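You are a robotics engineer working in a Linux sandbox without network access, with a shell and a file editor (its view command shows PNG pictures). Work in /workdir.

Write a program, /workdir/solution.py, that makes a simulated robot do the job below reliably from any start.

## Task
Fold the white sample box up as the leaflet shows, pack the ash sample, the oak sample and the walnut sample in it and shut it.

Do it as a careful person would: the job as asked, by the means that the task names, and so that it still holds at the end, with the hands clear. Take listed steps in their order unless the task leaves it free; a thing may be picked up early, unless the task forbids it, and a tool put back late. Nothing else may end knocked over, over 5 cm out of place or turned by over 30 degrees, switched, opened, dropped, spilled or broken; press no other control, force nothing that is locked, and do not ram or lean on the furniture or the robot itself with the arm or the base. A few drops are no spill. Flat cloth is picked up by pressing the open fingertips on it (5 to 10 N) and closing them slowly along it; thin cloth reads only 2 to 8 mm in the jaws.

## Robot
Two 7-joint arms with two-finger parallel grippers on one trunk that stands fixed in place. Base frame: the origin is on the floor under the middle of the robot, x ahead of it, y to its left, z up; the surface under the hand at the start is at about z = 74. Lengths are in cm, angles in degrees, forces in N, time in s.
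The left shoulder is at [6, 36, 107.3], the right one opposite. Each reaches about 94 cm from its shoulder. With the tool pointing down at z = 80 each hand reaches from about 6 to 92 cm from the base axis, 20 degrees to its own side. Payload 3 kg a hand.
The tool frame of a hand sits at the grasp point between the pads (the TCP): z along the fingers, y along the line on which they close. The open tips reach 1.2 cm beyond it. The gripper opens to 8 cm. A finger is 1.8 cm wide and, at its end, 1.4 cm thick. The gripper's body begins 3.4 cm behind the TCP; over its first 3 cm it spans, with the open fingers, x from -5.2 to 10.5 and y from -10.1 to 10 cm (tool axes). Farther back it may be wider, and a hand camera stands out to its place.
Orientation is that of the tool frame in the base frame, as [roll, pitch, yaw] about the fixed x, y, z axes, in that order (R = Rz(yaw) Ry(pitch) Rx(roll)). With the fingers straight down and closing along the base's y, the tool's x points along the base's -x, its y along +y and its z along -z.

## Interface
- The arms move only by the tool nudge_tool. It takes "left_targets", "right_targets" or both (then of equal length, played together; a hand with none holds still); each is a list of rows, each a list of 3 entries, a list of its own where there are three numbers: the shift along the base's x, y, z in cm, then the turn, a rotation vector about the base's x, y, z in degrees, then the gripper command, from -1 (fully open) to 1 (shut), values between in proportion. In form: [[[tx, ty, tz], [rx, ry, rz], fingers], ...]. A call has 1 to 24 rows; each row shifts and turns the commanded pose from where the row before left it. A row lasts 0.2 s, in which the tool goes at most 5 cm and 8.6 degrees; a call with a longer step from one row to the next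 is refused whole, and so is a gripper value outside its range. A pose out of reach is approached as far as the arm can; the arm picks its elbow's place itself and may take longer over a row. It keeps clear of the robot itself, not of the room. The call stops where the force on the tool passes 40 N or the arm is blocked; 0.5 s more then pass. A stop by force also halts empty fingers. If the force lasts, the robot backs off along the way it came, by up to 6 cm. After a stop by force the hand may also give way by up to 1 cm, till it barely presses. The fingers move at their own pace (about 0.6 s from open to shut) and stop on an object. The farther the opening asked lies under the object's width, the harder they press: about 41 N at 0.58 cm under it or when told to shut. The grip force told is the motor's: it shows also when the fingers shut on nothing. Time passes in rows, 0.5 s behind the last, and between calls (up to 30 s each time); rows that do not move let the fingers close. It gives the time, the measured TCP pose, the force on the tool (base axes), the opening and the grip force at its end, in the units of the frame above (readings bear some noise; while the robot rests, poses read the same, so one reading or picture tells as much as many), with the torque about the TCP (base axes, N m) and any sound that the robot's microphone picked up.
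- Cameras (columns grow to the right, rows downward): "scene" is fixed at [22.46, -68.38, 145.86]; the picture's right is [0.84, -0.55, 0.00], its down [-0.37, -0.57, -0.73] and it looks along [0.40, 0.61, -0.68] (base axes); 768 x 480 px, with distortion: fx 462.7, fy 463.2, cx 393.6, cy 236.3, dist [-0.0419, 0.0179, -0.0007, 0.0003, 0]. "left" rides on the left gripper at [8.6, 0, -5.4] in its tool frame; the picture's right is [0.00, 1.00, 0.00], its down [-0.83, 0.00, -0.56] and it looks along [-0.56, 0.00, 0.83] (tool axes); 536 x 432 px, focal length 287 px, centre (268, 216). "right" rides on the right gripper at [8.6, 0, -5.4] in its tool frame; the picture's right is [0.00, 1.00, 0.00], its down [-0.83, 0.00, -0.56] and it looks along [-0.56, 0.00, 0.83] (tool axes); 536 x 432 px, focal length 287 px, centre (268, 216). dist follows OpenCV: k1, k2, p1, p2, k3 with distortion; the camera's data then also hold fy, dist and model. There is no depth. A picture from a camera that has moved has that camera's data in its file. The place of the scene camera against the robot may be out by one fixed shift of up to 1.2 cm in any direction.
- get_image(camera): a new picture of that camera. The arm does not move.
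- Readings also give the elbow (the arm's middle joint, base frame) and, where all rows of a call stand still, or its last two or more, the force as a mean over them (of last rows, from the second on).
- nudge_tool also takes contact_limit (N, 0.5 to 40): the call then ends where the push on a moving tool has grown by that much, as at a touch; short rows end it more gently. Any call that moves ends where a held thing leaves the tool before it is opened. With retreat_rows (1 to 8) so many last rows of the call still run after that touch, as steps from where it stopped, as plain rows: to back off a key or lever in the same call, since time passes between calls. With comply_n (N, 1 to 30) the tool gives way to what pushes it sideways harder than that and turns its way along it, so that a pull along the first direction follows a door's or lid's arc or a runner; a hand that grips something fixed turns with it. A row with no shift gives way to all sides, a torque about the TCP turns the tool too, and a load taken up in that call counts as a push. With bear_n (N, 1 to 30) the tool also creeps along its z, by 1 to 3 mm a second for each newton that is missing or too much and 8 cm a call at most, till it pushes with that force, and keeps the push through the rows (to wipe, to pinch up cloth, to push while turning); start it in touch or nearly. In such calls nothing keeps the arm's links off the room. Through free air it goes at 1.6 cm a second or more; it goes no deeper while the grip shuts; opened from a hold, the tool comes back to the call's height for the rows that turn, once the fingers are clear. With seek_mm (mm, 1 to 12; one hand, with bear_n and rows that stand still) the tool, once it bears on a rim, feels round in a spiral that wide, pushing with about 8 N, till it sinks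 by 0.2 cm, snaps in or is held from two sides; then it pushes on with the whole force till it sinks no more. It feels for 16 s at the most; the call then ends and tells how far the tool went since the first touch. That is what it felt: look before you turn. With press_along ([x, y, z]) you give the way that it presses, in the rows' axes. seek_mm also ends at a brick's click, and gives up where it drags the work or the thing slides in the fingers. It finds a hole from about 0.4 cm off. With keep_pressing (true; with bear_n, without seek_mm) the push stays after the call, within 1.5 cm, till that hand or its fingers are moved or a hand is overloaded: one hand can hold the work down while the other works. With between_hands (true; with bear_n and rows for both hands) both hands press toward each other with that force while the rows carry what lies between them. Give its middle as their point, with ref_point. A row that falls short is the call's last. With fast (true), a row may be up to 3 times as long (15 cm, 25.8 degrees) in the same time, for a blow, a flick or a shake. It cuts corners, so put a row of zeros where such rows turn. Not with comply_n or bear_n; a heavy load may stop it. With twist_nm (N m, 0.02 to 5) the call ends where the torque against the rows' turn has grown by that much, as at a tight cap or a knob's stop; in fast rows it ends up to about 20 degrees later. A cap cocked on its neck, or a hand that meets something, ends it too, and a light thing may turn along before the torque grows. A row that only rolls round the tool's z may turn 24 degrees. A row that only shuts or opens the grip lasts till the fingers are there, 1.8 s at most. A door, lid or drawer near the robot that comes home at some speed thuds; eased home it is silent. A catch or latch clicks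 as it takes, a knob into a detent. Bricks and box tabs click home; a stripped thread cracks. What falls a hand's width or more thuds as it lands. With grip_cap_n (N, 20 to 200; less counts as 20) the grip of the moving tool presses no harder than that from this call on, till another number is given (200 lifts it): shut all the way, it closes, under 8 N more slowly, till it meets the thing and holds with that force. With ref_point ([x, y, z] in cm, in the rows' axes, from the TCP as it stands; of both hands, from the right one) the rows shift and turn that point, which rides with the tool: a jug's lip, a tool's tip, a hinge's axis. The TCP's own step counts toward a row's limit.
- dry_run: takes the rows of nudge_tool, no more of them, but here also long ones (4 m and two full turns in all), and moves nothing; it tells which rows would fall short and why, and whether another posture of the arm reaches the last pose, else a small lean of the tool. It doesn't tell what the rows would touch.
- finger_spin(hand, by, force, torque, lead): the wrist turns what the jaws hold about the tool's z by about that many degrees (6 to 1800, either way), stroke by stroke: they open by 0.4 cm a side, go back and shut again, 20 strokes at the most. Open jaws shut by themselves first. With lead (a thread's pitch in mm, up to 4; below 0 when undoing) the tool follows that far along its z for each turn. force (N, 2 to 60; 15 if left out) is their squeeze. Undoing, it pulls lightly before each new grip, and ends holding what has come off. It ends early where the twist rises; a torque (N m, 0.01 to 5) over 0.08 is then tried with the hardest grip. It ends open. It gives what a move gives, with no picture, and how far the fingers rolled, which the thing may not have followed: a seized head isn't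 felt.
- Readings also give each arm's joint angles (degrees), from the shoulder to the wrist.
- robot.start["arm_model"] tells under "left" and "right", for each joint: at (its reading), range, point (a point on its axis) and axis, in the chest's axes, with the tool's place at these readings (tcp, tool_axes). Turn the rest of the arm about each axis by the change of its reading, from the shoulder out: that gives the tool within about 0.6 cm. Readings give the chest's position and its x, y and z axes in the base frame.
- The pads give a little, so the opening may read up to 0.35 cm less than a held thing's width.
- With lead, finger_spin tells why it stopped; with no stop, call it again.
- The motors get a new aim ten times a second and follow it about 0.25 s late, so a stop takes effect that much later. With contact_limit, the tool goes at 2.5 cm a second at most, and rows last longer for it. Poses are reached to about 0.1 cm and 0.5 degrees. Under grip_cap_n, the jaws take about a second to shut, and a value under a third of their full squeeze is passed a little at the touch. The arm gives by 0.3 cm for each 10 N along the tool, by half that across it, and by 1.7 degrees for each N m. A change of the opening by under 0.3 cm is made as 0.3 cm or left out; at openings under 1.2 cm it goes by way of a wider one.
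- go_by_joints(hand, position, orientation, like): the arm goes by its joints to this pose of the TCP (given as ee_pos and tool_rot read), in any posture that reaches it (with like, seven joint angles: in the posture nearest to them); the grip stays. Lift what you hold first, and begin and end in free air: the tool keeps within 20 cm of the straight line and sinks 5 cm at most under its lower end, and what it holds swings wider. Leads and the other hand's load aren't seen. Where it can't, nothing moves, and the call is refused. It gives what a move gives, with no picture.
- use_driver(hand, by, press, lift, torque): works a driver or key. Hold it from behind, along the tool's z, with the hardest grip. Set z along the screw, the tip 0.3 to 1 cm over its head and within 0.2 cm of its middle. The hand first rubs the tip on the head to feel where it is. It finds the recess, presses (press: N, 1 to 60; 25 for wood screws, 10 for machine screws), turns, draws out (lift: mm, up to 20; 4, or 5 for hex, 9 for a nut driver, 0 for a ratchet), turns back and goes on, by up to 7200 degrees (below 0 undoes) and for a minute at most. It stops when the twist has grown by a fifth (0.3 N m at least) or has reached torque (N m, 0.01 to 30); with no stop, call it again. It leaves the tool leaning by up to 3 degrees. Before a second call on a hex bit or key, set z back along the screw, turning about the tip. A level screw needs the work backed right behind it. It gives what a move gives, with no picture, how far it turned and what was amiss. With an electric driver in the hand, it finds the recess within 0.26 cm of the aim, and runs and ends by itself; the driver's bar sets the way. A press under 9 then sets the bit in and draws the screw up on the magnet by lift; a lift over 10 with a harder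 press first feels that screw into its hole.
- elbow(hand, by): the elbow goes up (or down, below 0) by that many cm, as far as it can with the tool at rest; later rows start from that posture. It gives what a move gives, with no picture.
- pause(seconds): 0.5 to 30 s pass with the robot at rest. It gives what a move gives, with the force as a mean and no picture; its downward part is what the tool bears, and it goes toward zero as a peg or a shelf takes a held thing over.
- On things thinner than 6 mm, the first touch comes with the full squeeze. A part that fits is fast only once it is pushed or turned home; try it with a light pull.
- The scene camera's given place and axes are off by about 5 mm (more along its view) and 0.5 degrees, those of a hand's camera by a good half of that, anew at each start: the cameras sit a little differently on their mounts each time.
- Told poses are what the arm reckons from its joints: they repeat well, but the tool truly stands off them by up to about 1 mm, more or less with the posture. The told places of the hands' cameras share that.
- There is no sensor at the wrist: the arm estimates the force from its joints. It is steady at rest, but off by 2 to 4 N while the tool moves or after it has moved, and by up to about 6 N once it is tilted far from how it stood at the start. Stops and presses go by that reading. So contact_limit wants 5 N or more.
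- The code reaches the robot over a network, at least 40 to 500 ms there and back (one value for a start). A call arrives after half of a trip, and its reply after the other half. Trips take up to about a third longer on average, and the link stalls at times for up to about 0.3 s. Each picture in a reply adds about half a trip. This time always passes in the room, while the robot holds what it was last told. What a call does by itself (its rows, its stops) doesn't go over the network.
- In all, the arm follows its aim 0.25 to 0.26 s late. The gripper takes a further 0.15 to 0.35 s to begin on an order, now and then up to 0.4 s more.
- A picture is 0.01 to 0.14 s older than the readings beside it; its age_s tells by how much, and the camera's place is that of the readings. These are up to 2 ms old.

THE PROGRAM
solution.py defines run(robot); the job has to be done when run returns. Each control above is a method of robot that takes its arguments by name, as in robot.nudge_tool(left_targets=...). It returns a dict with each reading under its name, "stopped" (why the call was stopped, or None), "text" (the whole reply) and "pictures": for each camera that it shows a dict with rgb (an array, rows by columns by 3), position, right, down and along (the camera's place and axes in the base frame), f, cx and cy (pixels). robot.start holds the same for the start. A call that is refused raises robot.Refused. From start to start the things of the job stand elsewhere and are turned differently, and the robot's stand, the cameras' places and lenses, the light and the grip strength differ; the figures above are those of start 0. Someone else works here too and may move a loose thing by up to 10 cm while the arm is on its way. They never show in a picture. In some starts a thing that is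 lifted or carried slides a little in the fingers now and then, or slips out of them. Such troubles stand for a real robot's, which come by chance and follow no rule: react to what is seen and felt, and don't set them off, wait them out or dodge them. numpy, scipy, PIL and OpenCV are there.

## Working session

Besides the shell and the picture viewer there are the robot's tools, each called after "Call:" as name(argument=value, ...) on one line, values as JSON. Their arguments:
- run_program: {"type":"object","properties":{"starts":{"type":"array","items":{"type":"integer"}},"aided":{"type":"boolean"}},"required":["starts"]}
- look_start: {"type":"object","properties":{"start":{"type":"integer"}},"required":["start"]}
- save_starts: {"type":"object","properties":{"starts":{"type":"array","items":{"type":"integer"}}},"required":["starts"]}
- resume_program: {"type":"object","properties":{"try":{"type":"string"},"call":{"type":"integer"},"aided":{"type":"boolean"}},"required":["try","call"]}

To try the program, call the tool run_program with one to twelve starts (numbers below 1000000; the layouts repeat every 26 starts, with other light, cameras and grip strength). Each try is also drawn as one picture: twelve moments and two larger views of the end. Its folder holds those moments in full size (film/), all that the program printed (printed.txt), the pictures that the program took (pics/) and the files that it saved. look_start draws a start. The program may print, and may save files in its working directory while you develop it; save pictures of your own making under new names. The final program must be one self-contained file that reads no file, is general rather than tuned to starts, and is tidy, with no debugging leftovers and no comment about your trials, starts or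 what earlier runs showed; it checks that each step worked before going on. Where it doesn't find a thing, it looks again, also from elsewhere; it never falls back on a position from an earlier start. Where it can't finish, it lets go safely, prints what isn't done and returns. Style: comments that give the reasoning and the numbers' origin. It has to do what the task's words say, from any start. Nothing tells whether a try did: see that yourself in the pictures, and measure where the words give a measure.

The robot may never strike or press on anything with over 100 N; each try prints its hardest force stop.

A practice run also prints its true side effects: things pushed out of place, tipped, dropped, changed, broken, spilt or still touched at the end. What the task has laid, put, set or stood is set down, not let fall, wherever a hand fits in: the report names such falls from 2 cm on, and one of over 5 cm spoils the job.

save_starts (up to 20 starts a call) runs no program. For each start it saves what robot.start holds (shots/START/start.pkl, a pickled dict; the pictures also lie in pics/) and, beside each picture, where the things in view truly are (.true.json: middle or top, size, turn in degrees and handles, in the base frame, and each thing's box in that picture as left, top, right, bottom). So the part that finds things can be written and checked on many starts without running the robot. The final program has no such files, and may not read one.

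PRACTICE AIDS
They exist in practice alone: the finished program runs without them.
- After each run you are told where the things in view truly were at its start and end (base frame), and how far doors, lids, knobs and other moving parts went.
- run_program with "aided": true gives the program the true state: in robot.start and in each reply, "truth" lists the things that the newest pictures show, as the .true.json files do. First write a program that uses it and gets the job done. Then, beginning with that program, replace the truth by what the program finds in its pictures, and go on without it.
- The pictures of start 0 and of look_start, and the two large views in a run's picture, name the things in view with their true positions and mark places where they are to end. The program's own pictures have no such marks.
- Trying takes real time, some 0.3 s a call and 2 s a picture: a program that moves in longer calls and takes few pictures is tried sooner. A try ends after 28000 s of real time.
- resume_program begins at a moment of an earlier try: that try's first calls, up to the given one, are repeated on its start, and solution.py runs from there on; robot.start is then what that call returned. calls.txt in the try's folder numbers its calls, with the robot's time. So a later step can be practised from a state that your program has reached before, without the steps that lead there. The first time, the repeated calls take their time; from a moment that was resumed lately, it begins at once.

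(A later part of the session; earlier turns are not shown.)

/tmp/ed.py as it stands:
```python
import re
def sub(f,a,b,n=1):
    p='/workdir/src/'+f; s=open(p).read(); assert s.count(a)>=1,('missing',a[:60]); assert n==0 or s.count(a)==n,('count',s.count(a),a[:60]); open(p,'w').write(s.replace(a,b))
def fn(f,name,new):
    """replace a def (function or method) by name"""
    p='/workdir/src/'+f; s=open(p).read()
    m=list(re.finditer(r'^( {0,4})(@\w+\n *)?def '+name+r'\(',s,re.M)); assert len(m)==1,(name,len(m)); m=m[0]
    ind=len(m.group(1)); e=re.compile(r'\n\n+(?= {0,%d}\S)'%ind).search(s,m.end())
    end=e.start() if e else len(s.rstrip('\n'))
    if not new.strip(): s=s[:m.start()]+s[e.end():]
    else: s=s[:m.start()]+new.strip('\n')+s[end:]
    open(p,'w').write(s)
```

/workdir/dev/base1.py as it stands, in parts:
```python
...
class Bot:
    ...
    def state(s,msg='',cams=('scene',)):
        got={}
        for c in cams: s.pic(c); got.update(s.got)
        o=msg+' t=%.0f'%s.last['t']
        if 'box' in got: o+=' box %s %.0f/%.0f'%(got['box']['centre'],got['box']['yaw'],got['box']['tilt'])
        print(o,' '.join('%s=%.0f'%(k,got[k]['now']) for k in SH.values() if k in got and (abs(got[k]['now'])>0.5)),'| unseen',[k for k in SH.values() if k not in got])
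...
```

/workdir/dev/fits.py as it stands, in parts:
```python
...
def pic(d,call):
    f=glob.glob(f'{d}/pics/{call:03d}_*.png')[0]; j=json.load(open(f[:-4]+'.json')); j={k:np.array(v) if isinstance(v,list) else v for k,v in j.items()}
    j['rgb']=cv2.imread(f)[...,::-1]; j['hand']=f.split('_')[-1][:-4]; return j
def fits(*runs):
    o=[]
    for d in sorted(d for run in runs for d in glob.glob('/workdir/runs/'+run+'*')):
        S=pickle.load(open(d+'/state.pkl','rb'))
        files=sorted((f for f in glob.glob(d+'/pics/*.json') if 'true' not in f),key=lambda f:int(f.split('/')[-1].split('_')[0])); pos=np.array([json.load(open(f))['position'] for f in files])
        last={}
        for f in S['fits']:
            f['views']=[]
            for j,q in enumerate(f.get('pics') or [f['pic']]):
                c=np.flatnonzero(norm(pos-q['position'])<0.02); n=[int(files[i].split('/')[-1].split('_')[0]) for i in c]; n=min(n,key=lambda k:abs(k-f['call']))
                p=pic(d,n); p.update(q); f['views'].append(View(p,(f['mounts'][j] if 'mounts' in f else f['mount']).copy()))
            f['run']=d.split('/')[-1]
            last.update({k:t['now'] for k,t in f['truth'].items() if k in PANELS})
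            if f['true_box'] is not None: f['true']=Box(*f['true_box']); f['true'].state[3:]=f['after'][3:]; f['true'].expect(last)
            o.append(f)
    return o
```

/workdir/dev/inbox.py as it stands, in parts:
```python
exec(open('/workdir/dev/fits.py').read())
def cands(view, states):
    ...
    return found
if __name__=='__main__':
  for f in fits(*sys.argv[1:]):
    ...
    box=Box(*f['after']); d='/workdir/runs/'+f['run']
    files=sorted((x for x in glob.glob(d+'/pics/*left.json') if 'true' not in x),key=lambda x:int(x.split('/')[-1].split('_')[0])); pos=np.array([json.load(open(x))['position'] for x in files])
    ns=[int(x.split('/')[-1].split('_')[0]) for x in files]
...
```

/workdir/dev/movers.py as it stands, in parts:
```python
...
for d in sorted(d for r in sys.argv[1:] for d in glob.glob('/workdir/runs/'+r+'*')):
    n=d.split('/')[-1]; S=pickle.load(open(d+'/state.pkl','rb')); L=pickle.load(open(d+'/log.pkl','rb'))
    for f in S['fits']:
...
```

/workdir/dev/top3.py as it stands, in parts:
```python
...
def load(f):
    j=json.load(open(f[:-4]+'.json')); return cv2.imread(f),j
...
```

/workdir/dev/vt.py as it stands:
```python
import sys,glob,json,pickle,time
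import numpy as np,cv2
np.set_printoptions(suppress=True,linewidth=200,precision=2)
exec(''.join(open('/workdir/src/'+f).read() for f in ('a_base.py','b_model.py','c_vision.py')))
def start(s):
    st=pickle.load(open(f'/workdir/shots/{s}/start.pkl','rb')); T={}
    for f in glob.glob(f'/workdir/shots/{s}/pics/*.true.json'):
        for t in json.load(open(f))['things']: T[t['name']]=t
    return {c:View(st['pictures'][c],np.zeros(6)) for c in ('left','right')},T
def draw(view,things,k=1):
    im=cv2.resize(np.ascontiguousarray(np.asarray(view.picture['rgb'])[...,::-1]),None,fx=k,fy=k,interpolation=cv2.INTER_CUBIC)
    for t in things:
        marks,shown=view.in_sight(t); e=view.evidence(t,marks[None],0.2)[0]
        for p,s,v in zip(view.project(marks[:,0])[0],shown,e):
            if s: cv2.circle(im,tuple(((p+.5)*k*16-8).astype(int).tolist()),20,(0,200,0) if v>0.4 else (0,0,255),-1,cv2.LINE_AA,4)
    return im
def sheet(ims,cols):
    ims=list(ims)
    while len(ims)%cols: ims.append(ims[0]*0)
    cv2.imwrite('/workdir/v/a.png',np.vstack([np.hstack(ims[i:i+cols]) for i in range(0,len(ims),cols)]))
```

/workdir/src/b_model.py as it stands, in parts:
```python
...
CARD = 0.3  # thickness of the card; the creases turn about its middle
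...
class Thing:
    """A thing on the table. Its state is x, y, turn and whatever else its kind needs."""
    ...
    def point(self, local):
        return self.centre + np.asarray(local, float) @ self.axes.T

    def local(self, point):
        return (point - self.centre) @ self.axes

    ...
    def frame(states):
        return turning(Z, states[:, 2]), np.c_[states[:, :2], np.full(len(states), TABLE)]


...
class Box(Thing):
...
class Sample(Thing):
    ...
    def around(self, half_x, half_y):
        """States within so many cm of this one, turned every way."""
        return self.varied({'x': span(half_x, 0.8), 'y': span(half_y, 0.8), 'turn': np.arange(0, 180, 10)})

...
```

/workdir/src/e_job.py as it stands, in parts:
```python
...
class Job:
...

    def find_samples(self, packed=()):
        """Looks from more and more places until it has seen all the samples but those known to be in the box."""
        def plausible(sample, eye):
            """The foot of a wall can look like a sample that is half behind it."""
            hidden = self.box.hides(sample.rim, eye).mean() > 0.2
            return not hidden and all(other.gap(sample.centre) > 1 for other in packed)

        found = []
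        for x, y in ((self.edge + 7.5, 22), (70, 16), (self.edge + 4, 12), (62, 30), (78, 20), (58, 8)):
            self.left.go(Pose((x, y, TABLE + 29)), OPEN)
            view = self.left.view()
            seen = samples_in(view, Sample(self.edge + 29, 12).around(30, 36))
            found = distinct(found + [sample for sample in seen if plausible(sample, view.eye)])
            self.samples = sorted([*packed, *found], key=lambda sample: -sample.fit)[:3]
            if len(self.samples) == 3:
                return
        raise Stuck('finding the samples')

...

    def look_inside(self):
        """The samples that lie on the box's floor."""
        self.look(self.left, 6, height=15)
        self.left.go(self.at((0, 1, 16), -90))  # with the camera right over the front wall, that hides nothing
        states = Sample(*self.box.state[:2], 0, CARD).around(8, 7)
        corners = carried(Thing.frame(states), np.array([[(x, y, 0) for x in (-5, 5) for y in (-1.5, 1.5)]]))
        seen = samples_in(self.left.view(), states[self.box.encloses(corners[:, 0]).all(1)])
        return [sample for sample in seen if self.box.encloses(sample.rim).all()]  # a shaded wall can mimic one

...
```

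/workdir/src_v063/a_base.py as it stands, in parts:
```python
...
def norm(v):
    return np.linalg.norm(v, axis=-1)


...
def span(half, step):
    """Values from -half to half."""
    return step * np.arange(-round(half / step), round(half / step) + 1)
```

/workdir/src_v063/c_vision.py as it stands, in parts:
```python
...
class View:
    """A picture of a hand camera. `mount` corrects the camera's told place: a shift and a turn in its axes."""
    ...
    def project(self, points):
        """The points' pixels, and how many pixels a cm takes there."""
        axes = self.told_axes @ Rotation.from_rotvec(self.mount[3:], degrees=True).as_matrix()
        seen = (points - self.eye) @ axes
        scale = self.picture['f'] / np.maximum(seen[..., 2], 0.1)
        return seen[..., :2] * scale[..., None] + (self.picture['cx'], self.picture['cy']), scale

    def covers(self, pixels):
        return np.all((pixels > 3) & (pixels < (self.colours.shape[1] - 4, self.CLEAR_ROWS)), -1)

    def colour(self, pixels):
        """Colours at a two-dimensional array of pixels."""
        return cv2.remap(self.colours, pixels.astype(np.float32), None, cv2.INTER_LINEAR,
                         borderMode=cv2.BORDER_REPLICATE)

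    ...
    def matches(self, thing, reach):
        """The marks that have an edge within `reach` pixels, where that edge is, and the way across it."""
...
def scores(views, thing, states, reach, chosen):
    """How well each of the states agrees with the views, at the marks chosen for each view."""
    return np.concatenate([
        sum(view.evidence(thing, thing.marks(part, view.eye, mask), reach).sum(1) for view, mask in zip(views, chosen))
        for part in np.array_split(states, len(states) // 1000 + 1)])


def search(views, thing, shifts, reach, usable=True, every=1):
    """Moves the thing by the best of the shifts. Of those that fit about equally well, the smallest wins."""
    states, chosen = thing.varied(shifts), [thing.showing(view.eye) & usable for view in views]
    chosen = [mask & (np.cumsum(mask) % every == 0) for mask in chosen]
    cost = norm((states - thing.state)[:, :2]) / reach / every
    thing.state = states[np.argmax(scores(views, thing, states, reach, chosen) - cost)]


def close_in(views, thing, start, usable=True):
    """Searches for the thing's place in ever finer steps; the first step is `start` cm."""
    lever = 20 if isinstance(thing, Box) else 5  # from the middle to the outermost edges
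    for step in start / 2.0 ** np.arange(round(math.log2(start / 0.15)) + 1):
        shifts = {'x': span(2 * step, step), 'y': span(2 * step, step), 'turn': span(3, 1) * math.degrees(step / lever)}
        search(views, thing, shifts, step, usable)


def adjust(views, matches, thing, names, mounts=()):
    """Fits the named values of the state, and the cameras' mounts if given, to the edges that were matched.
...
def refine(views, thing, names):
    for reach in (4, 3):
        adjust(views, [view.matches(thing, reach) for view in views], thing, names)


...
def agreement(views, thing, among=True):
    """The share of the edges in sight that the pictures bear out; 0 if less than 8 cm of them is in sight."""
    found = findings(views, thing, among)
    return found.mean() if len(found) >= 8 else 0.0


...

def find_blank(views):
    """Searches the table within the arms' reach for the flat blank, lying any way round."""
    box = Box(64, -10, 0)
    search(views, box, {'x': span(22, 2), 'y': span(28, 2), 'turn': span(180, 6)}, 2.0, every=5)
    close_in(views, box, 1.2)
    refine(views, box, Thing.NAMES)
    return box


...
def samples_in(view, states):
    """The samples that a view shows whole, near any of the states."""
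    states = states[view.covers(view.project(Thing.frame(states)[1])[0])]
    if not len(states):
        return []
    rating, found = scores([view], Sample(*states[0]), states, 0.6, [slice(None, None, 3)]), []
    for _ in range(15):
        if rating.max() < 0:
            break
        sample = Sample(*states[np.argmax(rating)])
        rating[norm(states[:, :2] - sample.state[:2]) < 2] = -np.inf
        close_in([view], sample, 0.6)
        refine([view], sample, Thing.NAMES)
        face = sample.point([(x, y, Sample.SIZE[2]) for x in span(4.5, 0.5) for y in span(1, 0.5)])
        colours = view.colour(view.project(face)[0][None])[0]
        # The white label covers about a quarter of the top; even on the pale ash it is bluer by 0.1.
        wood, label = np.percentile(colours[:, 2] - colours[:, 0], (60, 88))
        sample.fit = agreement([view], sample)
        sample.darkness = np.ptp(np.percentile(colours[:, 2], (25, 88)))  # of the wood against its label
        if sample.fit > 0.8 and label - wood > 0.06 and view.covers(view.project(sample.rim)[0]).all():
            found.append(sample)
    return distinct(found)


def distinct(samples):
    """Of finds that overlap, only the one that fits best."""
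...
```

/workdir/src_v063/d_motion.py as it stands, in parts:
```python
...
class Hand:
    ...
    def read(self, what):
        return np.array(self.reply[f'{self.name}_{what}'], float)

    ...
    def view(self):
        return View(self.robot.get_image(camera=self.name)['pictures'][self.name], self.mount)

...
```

View /workdir/v/a.png

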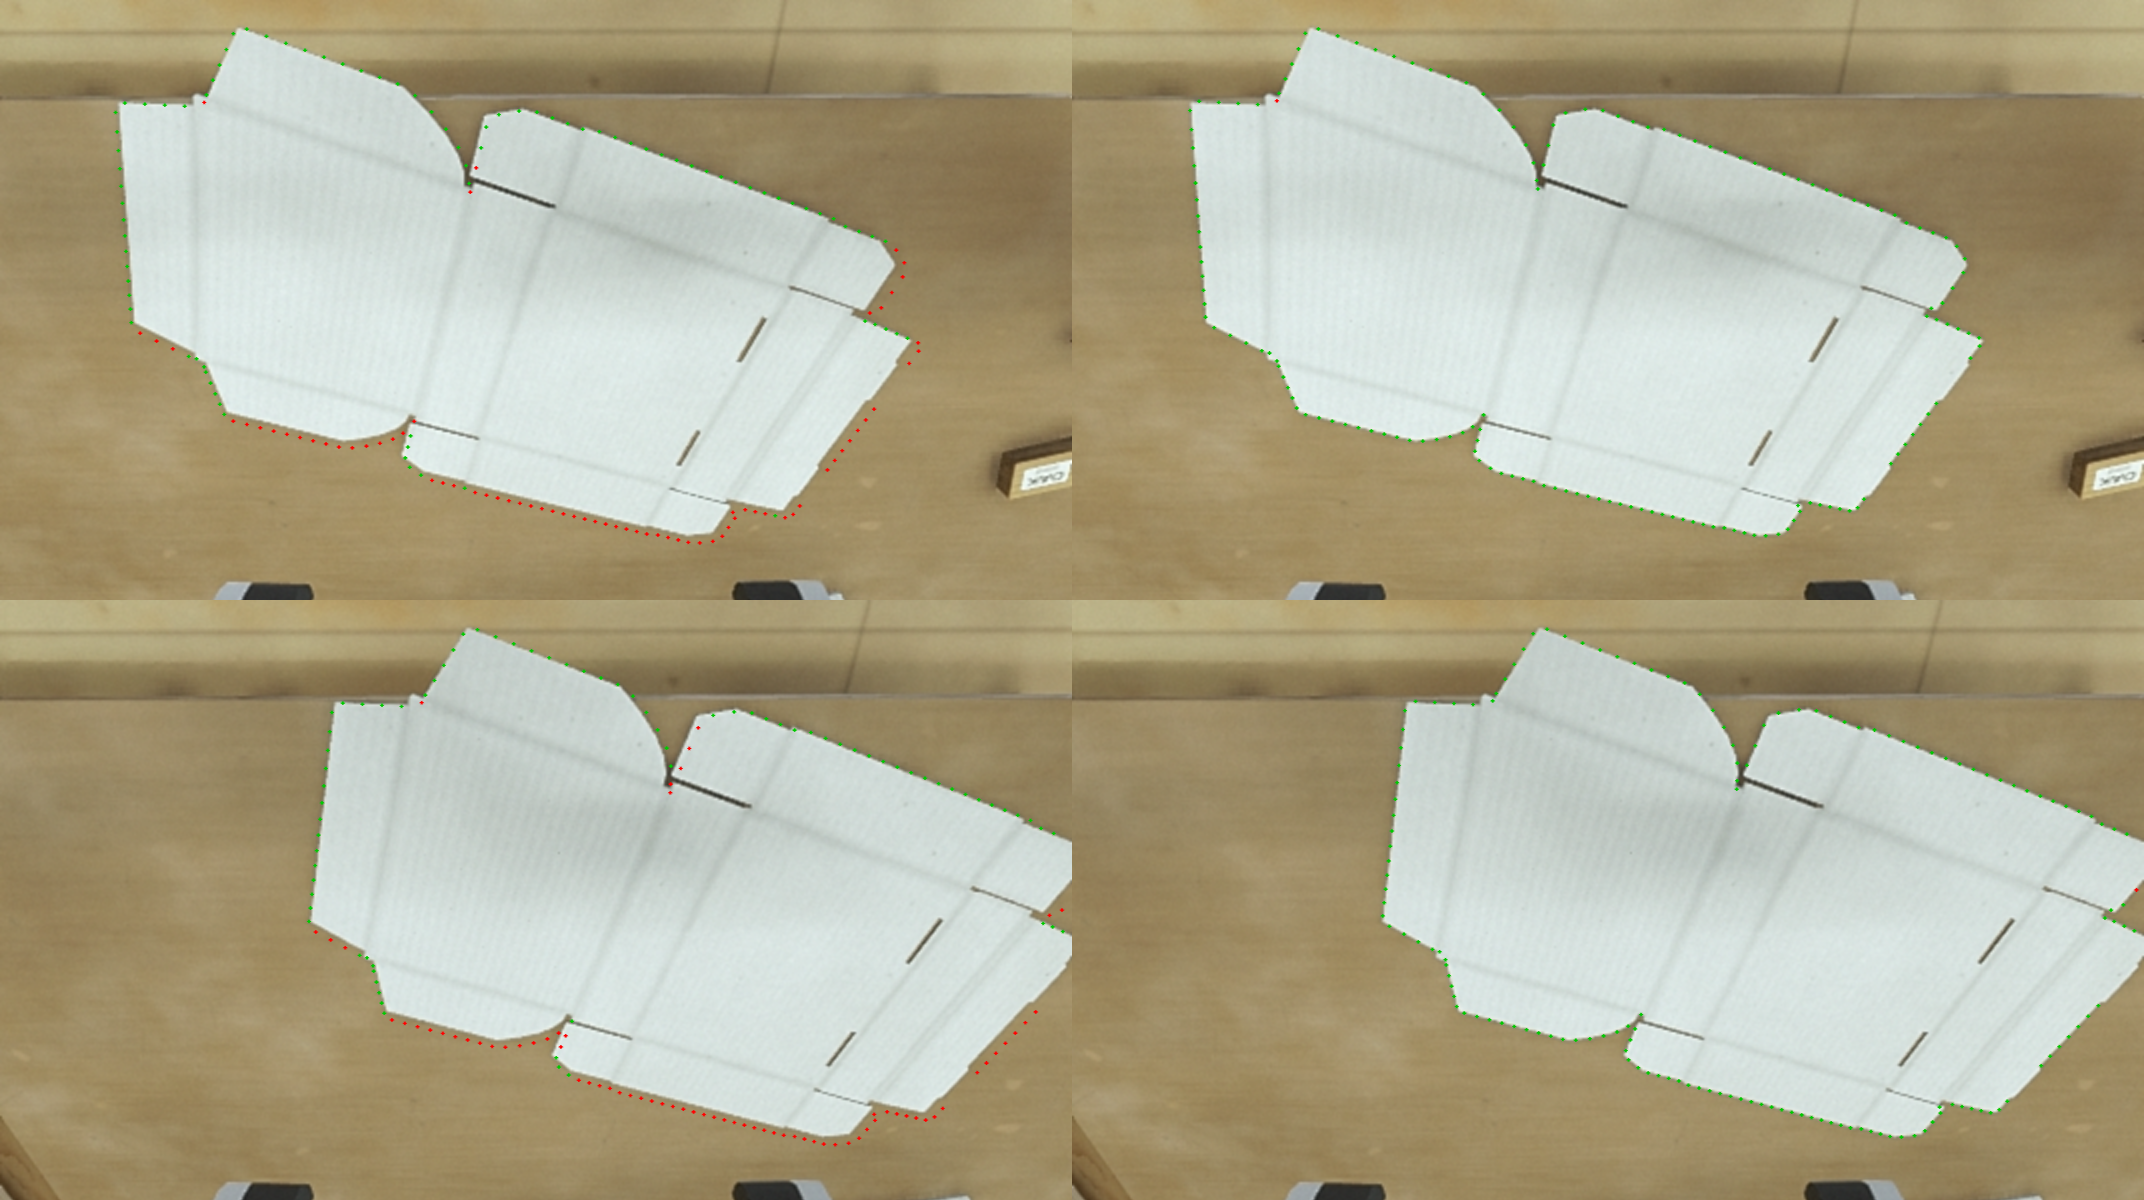

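```bash
cd /workdir; cat > dev/labels.py <<'EOF'
"""labels.py RUNS : all candidates of sample pictures with their colour patches -> /tmp/labels.pkl"""
exec(open('/workdir/dev/fits.py').read())
import multiprocessing as mp
def cands(view, states):
    states = states[view.covers(view.project(Thing.frame(states)[1])[0])]
    rating, found = scores([view], Sample(*states[0]), states, 0.6, [slice(None, None, 3)]), []
    for _ in range(15):
        if rating.max() < 0: break
        sample = Sample(*states[np.argmax(rating)])
        rating[norm(states[:, :2] - sample.state[:2]) < 2] = -np.inf
        close_in([view], sample, 0.6); refine([view], sample, Thing.NAMES)
        face = sample.point([[(x, y, Sample.SIZE[2]) for x in span(5.25, 0.25)] for y in span(1.75, 0.25)])
        sample.c = view.colour(view.project(face)[0]); sample.fit = agreement([view], sample)
        if sample.fit>0.66 and view.covers(view.project(sample.rim)[0]).all(): found.append(sample)
    return found
def one(d):
    cv2.setNumThreads(1)
    L=pickle.load(open(d+'/log.pkl','rb')); S=pickle.load(open(d+'/state.pkl','rb'))['states']; o=[]
    if 'pack' not in S: return o
    files=sorted((x for x in glob.glob(d+'/pics/*left.json') if 'true' not in x),key=lambda x:int(x.split('/')[-1].split('_')[0]))[1:]
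    im=[(i,l) for i,l in enumerate(L) if l['call']=='get_image' and l['kw']['camera']=='left']
    if len(im)!=len(files): print(d,len(im),len(files)); return o
    for (i,l),f in zip(im,files):
        if not l['tag'].split('>')[-2].startswith(('find_samples','look_inside')): continue
        n=int(f.split('/')[-1].split('_')[0]); late=l['tag'].startswith('pack')
        v=View(pic(d,n),np.array(S['pack']['left'][0]) if late else np.zeros(6))
        st=Sample(S['pack']['edge']+29,12).around(30,36) if 'find_samples' in l['tag'] else Sample(*S['pack']['box'][:2],0,CARD).around(8,7)
        for s in cands(v,st): o.append(dict(run=d,n=n,state=s.state,fit=s.fit,c=s.c,late=late,box=S['pack']['box'],inside='find_samples' not in l['tag'],eye=v.eye))
    return o
if __name__=='__main__':
    ds=sorted(d for r in sys.argv[1:] for d in glob.glob('/workdir/runs/'+r+'*'))
    pickle.dump(sum(mp.Pool(2).map(one,ds,1),[]),open('/tmp/labels.pkl','wb'))
EOF
time python3 dev/labels.py 054 055 056 057 058 064; python3 -c "
import pickle; print(len(pickle.load(open('/tmp/labels.pkl','rb'))))"
```

```text
4241
real	6m48.612s
user	13m28.151s
sys	0m1.447s
```

```bash
cd /workdir && cat > /tmp/b.py <<'EOF'
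exec(open('/workdir/dev/fits.py').read())
O=pickle.load(open('/tmp/labels.pkl','rb')); xs=span(5.25,0.25); ys=span(1.75,0.25)
for o in O:
    b=o['c'][...,2]-o['c'][...,0]; core=b[np.abs(ys)<=1][:,np.abs(xs)<=4.5]
    o['old']=np.diff(np.percentile(core[::2,::2],(60,88)))[0]
    P=[np.median(b[np.abs(ys)<=0.75][:,(xs>=a)&(xs<=a+2)]) for a in (-4,-1.5,-0.5,2)]
    o['new']=max(P[0]-max(P[2],P[3]),P[3]-max(P[0],P[1])); o['b']=b if P[3]>P[0] else b[::-1,::-1]
good=[o for o in O if o['fit']>0.95 and o['old']>0.09]; print(len(good))
m=np.median([ (o['b']-np.median(o['b']))/o['old'] for o in good],0); print(m.mean(0).round(1)); print(m[:,-12:-6].mean(1).round(1))
import matplotlib; matplotlib.use('Agg')
EOF
python3 /tmp/b.py 2>&1 | tail -8; cat > /tmp/c.py <<'EOF'
exec(open('/tmp/b.py').read().split('good=')[0])
W=np.full((800,1600,3),255,np.uint8)
for k,key in enumerate(('old','new')):
    for t in np.arange(-0.1,0.6,0.05): y=int(700-t*1200); cv2.line(W,(k*800+40,y),(k*800+780,y),(220,220,220)); cv2.putText(W,'%.2f'%t,(k*800,y),0,.4,(0,0,0))
    for t in (0.7,0.8,0.9,1): x=int(k*800+60+(t-0.66)*2000); cv2.line(W,(x,0),(x,800),(220,220,220))
    for o in O: cv2.circle(W,(int(k*800+60+(o['fit']-0.66)*2000+np.random.randn()*4),int(700-o[key]*1200)),2,(0,0,255) if o['inside'] else (200,0,0),-1)
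cv2.imwrite('/workdir/v/a.png',W)
EOF
python3 /tmp/c.py
```

```text
[-0.1 -0.  -0.  -0.  -0.  -0.  -0.  -0.  -0.  -0.  -0.  -0.  -0.  -0.  -0.  -0.  -0.1 -0.1 -0.1 -0.1 -0.1 -0.1 -0.1 -0.1 -0.1 -0.   0.3  0.7  0.7  0.7  0.7  0.7  0.7  0.7  0.7  0.7  0.7  0.7  0.7
  0.7  0.4  0.  -0. ]
[-0.1 -0.1  0.3  1.   1.   1.1  1.1  1.1  1.1  1.1  1.1  1.   0.3 -0.  -0. ]
Traceback (most recent call last):
  File "/tmp/b.py", line 10, in <module>
    import matplotlib; matplotlib.use('Agg')
    ^^^^^^^^^^^^^^^^^
ModuleNotFoundError: No module named 'matplotlib'
```

View /workdir/v/a.png

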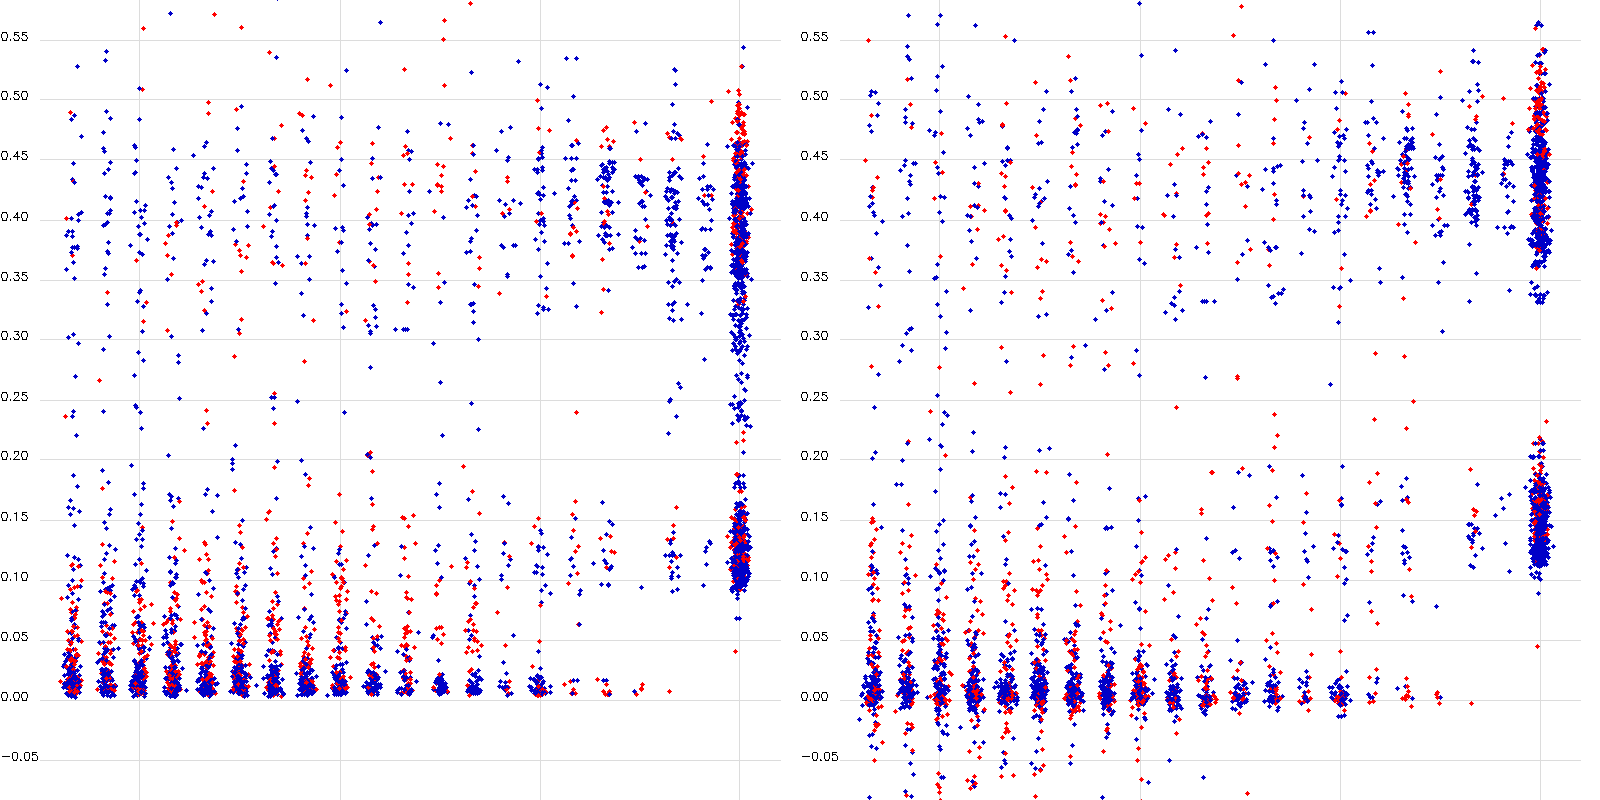

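```bash
cd /workdir && cat > /tmp/c.py <<'EOF'
exec(open('/tmp/b.py').read().split('good=')[0])
import collections
G=collections.defaultdict(list)
for o in O: G[o['run'],o['n']].append(o)
cnt=collections.Counter(); ims=[]
for k,os_ in G.items():
    res={}
    for key in ('old','new'):
        S=[]
        for o in os_:
            if o['fit']>0.8 and o[key]>0.06:
                s=Sample(*o['state']); s.fit=o['fit']; s.o=o; S.append(s)
        res[key]=distinct(S); cnt[key]+=len(res[key])
    for key in res:
        for s in res[key]:
            o=s.o; both=any(t.o is o for t in res['new' if key=='old' else 'old'])
            if both and key=='old': continue
            if not both or s.fit<0.9 or o['new']<0.09:
                box=Box(*o['box'])
                print(k[0][-11:],k[1],'in' if o['inside'] else 'gen','late' if o['late'] else '', 'both' if both else key,s.state[:3],box.local(s.centre)[:2] if o['late'] else '','fit %.2f old %.2f new %.2f'%(s.fit,o['old'],o['new']))
                ims.append(cv2.resize(np.clip(np.exp(o['c'])-8,0,255).astype(np.uint8)[...,::-1],None,fx=5,fy=5)); cv2.putText(ims[-1],'%s %d'%(k[0][-2:],k[1]),(2,12),0,.45,(0,0,255)); ims[-1]=cv2.copyMakeBorder(ims[-1],2,2,2,2,0)
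print(cnt); sheet(ims,6)
EOF
python3 /tmp/c.py
```

```text
/054_start2 586 in late both [62.68 -1.95 88.96] [7.56 3.44] fit 0.87 old 0.07 new 0.10
/054_start4 585 gen late both [62.63 -2.76 96.58] [3.42 0.36] fit 0.87 old 0.14 new 0.12
/054_start5 721 gen late old [ 60.56   3.96 156.81] [5.53 6.78] fit 0.83 old 0.07 new -0.06
/054_start5 742 in late both [ 50.27  -4.32 121.63] [-5.65 -0.23] fit 0.83 old 0.43 new 0.19
/055_start7 618 gen late both [59.85  1.7  91.53] [-5.9   3.22] fit 0.83 old 0.47 new 0.47
056_start12 595 gen late old [56.19  3.65 90.  ] [-10.41   3.06] fit 0.82 old 0.28 new 0.00
056_start13 577 gen late both [57.75 25.4  90.07] [ 0.16 28.35] fit 0.88 old 0.46 new 0.48
056_start13 602 gen late both [49.42  0.46 85.27] [-7.5  3.2] fit 0.88 old 0.12 new 0.12
056_start14 608 in late both [64.37 -0.93 91.68] [7.69 3.28] fit 0.83 old 0.09 new 0.08
056_start15 507 gen late old [50.68 -3.81 90.45] [-10.16  -0.44] fit 0.83 old 0.39 new -0.01
056_start15 531 gen late both [54.46 25.39 89.8 ] [-6.04 28.71] fit 0.87 old 0.38 new 0.41
056_start15 586 gen late old [50.81 -0.12 90.03] [-9.98  3.25] fit 0.85 old 0.30 new 0.01
057_start16 539 gen late both [62.69 26.5  90.21] [ 1.48 30.29] fit 0.87 old 0.31 new 0.35
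057_start18 52 gen  both [69.83 26.68 90.44]  fit 0.88 old 0.38 new 0.42
057_start18 595 gen late old [55.93  2.55 90.53] [-10.39   3.42] fit 0.83 old 0.41 new -0.00
057_start18 610 gen late old [55.93  2.54 90.48] [-10.39   3.42] fit 0.82 old 0.40 new -0.01
057_start18 624 gen late old [55.89  1.77 90.46] [-10.41   2.65] fit 0.82 old 0.40 new -0.01
057_start18 659 gen late old [55.94  2.5  90.47] [-10.38   3.38] fit 0.82 old 0.40 new -0.00
057_start19 26 gen  both [84.89 20.02 24.26]  fit 0.87 old 0.23 new 0.33
057_start19 49 gen  both [84.29 19.75 25.01]  fit 0.83 old 0.31 new 0.33
057_start19 73 gen  both [84.51 19.4  23.01]  fit 0.87 old 0.32 new 0.34
057_start19 86 gen  both [63.48 25.87 89.61]  fit 1.00 old 0.07 new 0.09
057_start19 594 gen late both [62.72 -4.48 91.71] [3.56 0.36] fit 0.83 old 0.13 new 0.13
058_start21 541 gen late both [73.43 26.3  90.16] [10.83 29.38] fit 0.85 old 0.48 new 0.51
058_start21 590 gen late new [54.44  2.4  87.16] [-7.39  4.89] fit 0.82 old 0.05 new 0.07
058_start22 94 gen  both [67.96 29.01 90.48]  fit 0.87 old 0.37 new 0.38
058_start23 578 in late both [64.12 -3.26 89.17] [3.62 0.57] fit 0.88 old 0.13 new 0.15
058_start23 599 gen late new [53.68  2.21 92.73] [-6.83  6.01] fit 0.82 old 0.03 new 0.10
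058_start24 616 gen late new [49.57  1.05 84.09] [-7.43  5.09] fit 0.87 old 0.05 new 0.08
058_start24 633 gen late new [49.64  1.16 77.63] [-7.37  5.21] fit 0.87 old 0.02 new 0.53
058_start24 654 in late both [49.71 -3.48 73.75] [-6.98  0.59] fit 0.87 old 0.19 new 0.50
064_start26 576 gen late both [63.88 -3.98 91.  ] [3.69 0.31] fit 0.87 old 0.11 new 0.12
064_start26 650 in late old [63.44  2.64  0.94] [3.33 6.93] fit 0.83 old 0.06 new 0.00
064_start26 654 gen late both [60.15 -0.56 90.74] [0.01 3.77] fit 0.82 old 0.37 new 0.40
064_start27 659 gen late old [53.84 -3.32 90.53] [-3.83  1.42] fit 0.85 old 0.40 new 0.01
064_start27 709 gen late both [52.96 -4.29 90.95] [-4.71  0.46] fit 0.88 old 0.35 new 0.10
064_start29 548 in late old [65.38  2.64 -0.65] [4.47 6.98] fit 0.83 old 0.08 new 0.04
064_start29 568 in late old [54.9   2.73 -0.45] [-6.01  6.94] fit 0.85 old 0.09 new 0.00
064_start29 568 in late old [66.18  2.58 -1.04] [5.28 6.93] fit 0.83 old 0.08 new 0.00
064_start29 597 in late old [65.51  2.63 -0.83] [4.61 6.97] fit 0.87 old 0.08 new 0.00
064_start29 601 gen late old [64.62 -1.04  6.68] [3.76 3.29] fit 0.85 old 0.13 new -0.01
064_start29 601 gen late new [64.31 -2.95 16.59] [3.48 1.38] fit 0.82 old 0.13 new 0.13
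064_start30 560 gen late old [51.37  4.22 -1.48] [-3.94  7.8 ] fit 0.90 old 0.11 new 0.00
Counter({'old': 921, 'new': 910})
```

View /workdir/v/a.png

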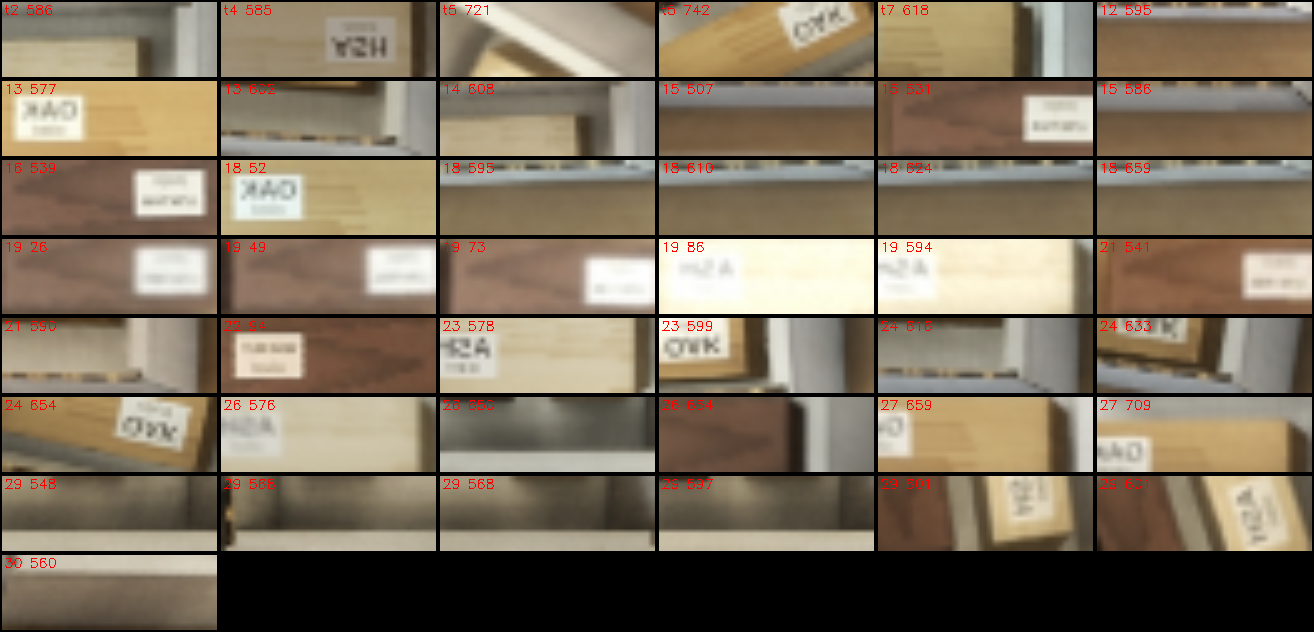

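```bash
cd /workdir && python3 - <<'EOF'
exec(open('dev/ed.py').read())
sub('c_vision.py','''        face = sample.point([(x, y, Sample.SIZE[2]) for x in span(4.5, 0.5) for y in span(1, 0.5)])
        colours = view.colour(view.project(face)[0][None])[0]
        # The white label covers about a quarter of the top; even on the pale ash it is bluer by 0.1.
        wood, label = np.percentile(colours[:, 2] - colours[:, 0], (60, 88))
        sample.fit = agreement([view], sample)
        sample.darkness = np.ptp(np.percentile(colours[:, 2], (25, 88)))  # of the wood against its label
        if sample.fit > 0.8 and label - wood > 0.06 and view.covers(view.project(sample.rim)[0]).all():
            found.append(sample)
''','''        # The white label lies 3 cm off the middle. Even against the pale ash it is bluer by 0.1.
        patches = sample.point([[(middle + x, y, Sample.SIZE[2]) for x in span(1, 0.25) for y in span(0.75, 0.25)]
                                for middle in (-3, 0, 3)])
        colours = view.colour(view.project(patches)[0])
        one_end, middle, other_end = np.median(colours[..., 2] - colours[..., 0], 1)
        labelled = max(one_end, other_end) - max(middle, min(one_end, other_end)) > 0.05
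        sample.fit = agreement([view], sample)
        sample.darkness = np.ptp(np.percentile(colours[..., 2], (25, 88)))  # of the wood against its label
        if sample.fit > 0.8 and labelled and view.covers(view.project(sample.rim)[0]).all():
            found.append(sample)
''')
fn('c_vision.py','find_blank','''
def find_blank(views, mounts):
    """Searches the table within the arms' reach for the flat blank, lying any way round.

    The mounts are fitted roughly too: a camera that is told 1 cm too low makes the blank look 3 % too small.
    """
    box = Box(64, -10, 0)
    search(views, box, {'x': span(22, 2), 'y': span(28, 2), 'turn': span(180, 6)}, 2.0, every=5)
    close_in(views, box, 1.2)
    refine(views, box, Thing.NAMES, (10, 6))
    for reach in (10, 4):
        adjust(views, [view.matches(box, reach) for view in views], box, ['x', 'y'], mounts)
    return box
''')
fn('c_vision.py','refine','''
def refine(views, thing, names, reaches=(4, 3)):
    for reach in reaches:
        adjust(views, [view.matches(thing, reach) for view in views], thing, names)
''')
EOF
cat > dev/surv.py <<'EOF'
"""surv.py RUNS : refit the survey from its pictures"""
exec(open('/workdir/dev/fits.py').read())
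import multiprocessing as mp
def one(d):
    cv2.setNumThreads(1)
    L=pickle.load(open(d+'/log.pkl','rb')); S=pickle.load(open(d+'/state.pkl','rb'))['states']
    n=sum(l['call']=='get_image' and l['tag'].startswith('survey') for l in L)
    files=[x for x in sorted((x for x in glob.glob(d+'/pics/*.png')),key=lambda x:int(x.split('/')[-1].split('_')[0])) if '/000_' not in x and 'scene' not in x][:n]
    M={'left':np.zeros(6),'right':np.zeros(6)}; V=[]
    for f in files: p=pic(d,int(f.split('/')[-1].split('_')[0])); V.append(View(p,M[p['hand']]))
    t0=time.process_time(); b=find_blank(V,[M['left'],M['right']]); t=time.process_time()-t0
    tr=[l for l in open(d+'/trace.txt') if ' box ' in l]; tb=tr[0].split('] [')[1].split(']')[0] if tr and '] [' in tr[0] else ''
    ref=S.get('fold_sides'); e=[M[h]-ref[h][0] for h in M] if ref else [M[h] for h in M]
    return '%s %s [%s] ag %.2f %s dm %s %s %.0fs'%(d[-11:],b.state[:3],tb,agreement(V,b),' '.join('%.2f'%agreement([v],b) for v in V),e[0].round(1),e[1].round(1),t)
if __name__=='__main__':
    for l in mp.Pool(2).map(one,sorted(d for r in sys.argv[1:] for d in glob.glob('/workdir/runs/'+r+'*')),1): print(l)
EOF
python3 dev/surv.py 053 054 055 056 057 058 064
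```

```text
/053_start0 [ 65.91 -12.96 -14.91] [ 65.9 -13.1 -14. ] ag 0.98 1.00 0.99 0.98 0.96 dm [-0.5 -0.  -0.  -0.3  0.5  0.3] [-0.1 -0.3 -0.  -0.3  0.   0.2] 5s
/053_start1 [ 66.13  -1.25 -47.15] [ 66.2  -1.2 -47. ] ag 0.99 1.00 0.99 1.00 0.99 dm [-0.1  0.  -0.1  0.1  0.1  0. ] [-0.5  0.1 -0.   0.2  0.5  0.1] 5s
/053_start2 [ 60.88 -13.15 -18.2 ] [ 61.4 -13.2 -18.1] ag 1.00 1.00 1.00 1.00 0.99 dm [ 0.1 -0.1 -0.1 -0.  -0.4  0.2] [-0.  -0.1  0.4 -0.2 -0.4 -0.1] 4s
/053_start3 [ 62.9  -18.92   1.72] [ 62.6 -19.1   1.3] ag 0.99 1.00 1.00 1.00 0.96 dm [-0.8 -0.9  0.8 -1.1  0.3 -0.2] [ 0.4  0.2  0.3 -0.1 -0.3 -0.2] 5s
/054_start2 [ 60.92 -13.04 -18.2 ] [ 61.4 -13.2 -18.1] ag 0.99 1.00 1.00 0.97 0.97 dm [-0.  -0.3 -0.2 -0.1  0.   0.2] [ 0.2 -0.3 -0.2  0.  -0.2  0.2] 4s
/054_start4 [ 62.51 -10.23 -29.52] [ 62.4  -9.8 -29.5] ag 0.99 1.00 0.99 1.00 0.97 dm [-0.1  0.3  0.2  0.3 -0.2 -0.3] [-0.8  0.9  0.1  1.   0.4 -0. ] 5s
/054_start5 [ 67.8  -18.42 -23.85] [ 67.9 -18.3 -24. ] ag 0.99 0.99 0.99 1.00 1.00 dm [-0.6 -0.5  0.1 -0.4  0.4 -0.3] [-0.5 -0.4  0.  -0.4  0.4 -0.3] 4s
/054_start6 [ 62.23 -18.69  -0.13] [ 62.7 -19.    0.3] ag 0.96 1.00 1.00 1.00 0.81 dm [-0.1  0.2 -0.3  0.2  0.6  0.2] [-0.1 -0.2 -0.1  0.   0.3  0.4] 4s
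055_start10 [ 52.    -2.18 -16.18] [ 52.4  -2.3 -16. ] ag 0.99 0.96 0.99 1.00 1.00 dm [-0.3  0.1 -0.3  0.4  0.4  0.2] [ 0.  -0.1 -0.1  0.3  0.   0.1] 5s
/055_start7 [ 69.33 -23.54 -19.99] [ 69.6 -23.3 -20. ] ag 0.99 0.99 0.99 1.00 1.00 dm [ 0.2  0.1 -0.   0.4 -0.3  0. ] [-0.8 -0.1 -0.1  0.1  0.4  0.3] 4s
/055_start8 [ 71.57 -12.99   8.85] [ 71.3 -13.1   9. ] ag 0.99 0.99 0.99 1.00 0.98 dm [-0.1 -0.1 -0.1 -0.5  0.2  0.1] [ 0.2  0.2  0.1  0.  -0.1  0. ] 4s
/055_start9 [ 68.54 -14.03  10.3 ] [ 68.7 -14.1  10.4] ag 0.99 0.99 0.97 1.00 1.00 dm [-0.   0.   0.3  0.  -0.1  0.1] [-0.4 -0.1 -0.   0.1  0.3  0.2] 4s
056_start11 [63.62 -4.92 12.52] [64.1 -5.2 13. ] ag 0.99 1.00 0.99 1.00 0.97 dm [ 0.1  0.  -0.2  0.2  0.2  0.3] [-0.  -0.2 -0.1  0.1  0.2  0.2] 4s
056_start12 [71.16 -8.59  7.52] [70.9 -8.8  8. ] ag 0.99 1.00 0.99 1.00 0.98 dm [ 0.  -0.4 -0.1 -0.7  0.2 -0.1] [ 0.4  0.4  0.1  0.4 -0.3 -0.2] 5s
056_start13 [ 68.7  -22.6   -4.99] [ 68.7 -22.4  -5.4] ag 0.99 1.00 0.98 1.00 0.97 dm [ 0.7 -0.   0.2  0.1 -0.9 -0.2] [-0.3  0.2  0.1  0.2 -0.  -0.1] 4s
056_start14 [ 61.28 -22.19 -20.26] [ 61.2 -22.4 -20.4] ag 0.99 1.00 1.00 1.00 0.96 dm [ 0.3  0.  -0.1 -0.  -0.3 -0.1] [ 0.6  0.2  0.   0.3 -0.5 -0.2] 4s
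056_start15 [66.97 -4.77  7.22] [67.1 -4.6  7.3] ag 0.99 1.00 0.97 1.00 0.98 dm [ 0.  -0.2 -0.  -0.2 -0.3  0.1] [ 0.2  0.2 -0.1  0.5 -0.4  0.1] 4s
057_start16 [ 62.71 -13.76 -11.73] [ 62.7 -13.7 -12. ] ag 0.99 0.99 1.00 1.00 0.97 dm [-0.1  0.3  0.1  0.5 -0.1 -0.2] [-0.3  0.1  0.1  0.1  0.2 -0.2] 4s
057_start17 [ 66.01 -19.15  20.98] [ 66.1 -19.1  21. ] ag 0.99 1.00 0.98 1.00 0.98 dm [-0.2  0.4 -0.1  0.3  0.1  0.1] [-0.3  0.1 -0.   0.2  0.   0.1] 4s
057_start18 [69.87 -5.7  17.25] [70.2 -5.5 17. ] ag 0.99 1.00 0.99 1.00 0.98 dm [-0.5  0.   0.1  0.2  0.2  0.2] [-0.6 -0.3 -0.1 -0.1  0.3  0.2] 4s
057_start19 [ 67.86 -22.71 -28.93] [ 67.7 -22.8 -28.9] ag 0.99 1.00 0.99 0.97 1.00 dm [ 0.1 -0.1  0.3 -0.2 -0.1 -0.1] [-0.1  0.3  0.3  0.1  0.2 -0. ] 4s
057_start20 [ 65.9  -14.37 -27.64] [ 65.9 -14.5 -28. ] ag 0.98 0.98 0.99 1.00 0.96 dm [-0.1 -0.2 -0.1 -0.3  0.3 -0. ] [ 0.1  0.1  0.1  0.1 -0.2 -0. ] 4s
058_start21 [ 65.87 -15.32 -11.48] [ 65.9 -15.5 -11.3] ag 0.99 0.99 0.98 1.00 1.00 dm [ 0.4  0.  -0.2 -0.1 -0.3 -0. ] [-0.2  0.   0.1  0.2  0.3  0.2] 5s
058_start22 [ 68.33 -22.7  -10.75] [ 68.2 -22.3 -11.1] ag 1.00 1.00 0.99 1.00 1.00 dm [ 0.2 -0.   0.2 -0.1 -0.6 -0.2] [-0.5  0.3  0.2  0.3  0.1 -0.1] 5s
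058_start23 [ 67.74 -23.9   14.02] [ 68. -24.  14.] ag 0.99 1.00 0.97 1.00 1.00 dm [-0.3 -0.1 -0.  -0.1  0.2  0.4] [ 0.1 -0.3 -0.1 -0.  -0.1  0.2] 5s
058_start24 [ 60.82 -24.02 -27.5 ] [ 61.1 -23.8 -27.4] ag 0.99 1.00 1.00 1.00 0.95 dm [-0.2 -0.3 -0.2 -0.2 -0.1  0.1] [-0.  -0.1 -0.2  0.2 -0.2 -0.1] 4s
058_start25 [ 65.93 -24.85 -25.75] [ 65.9 -24.8 -25.7] ag 0.98 0.99 0.97 1.00 1.00 dm [-0.2 -0.3 -0.1 -0.5 -0.1  0. ] [ 0.1  0.  -0.   0.1 -0.2  0. ] 5s
064_start26 [ 65.88 -13.22 -14.18] [99.   0.6] ag 0.99 1.00 0.99 1.00 0.95 dm [-0.1 -0.3 -0.1 -0.3 -0.1 -0. ] [-0.4  0.1  0.1  0.2  0.3  0. ] 5s
064_start27 [ 66.08  -1.06 -47.15] [99. 15.] ag 0.99 1.00 1.00 0.98 0.98 dm [-0.1  0.2 -0.2  0.3  0.4  0.1] [-0.1  0.1 -0.   0.3  0.3  0.1] 4s
064_start28 [ 61.46 -13.08 -17.36] [99.4 19.8] ag 0.99 0.96 0.99 1.00 0.99 dm [-0.5 -0.7  1.6 -0.8  0.  -0.8] [ 0.7  0.4 -0.8  0.  -0.2 -0.6] 5s
064_start29 [ 62.64 -19.02   1.45] [99.2  9.4] ag 1.00 1.00 1.00 1.00 1.00 dm [-0.3 -0.7  0.7 -0.6 -0.2 -0.5] [ 0.3  0.3  0.1  0.3 -0.3 -0.3] 5s
064_start30 [ 62.52  -9.49 -29.91] [99.6 25. ] ag 0.99 1.00 0.99 1.00 0.97 dm [ 0.5  0.1  0.1 -0.1 -0.2 -0.1] [0.1 0.4 0.2 0.5 0.1 0.1] 4s
```

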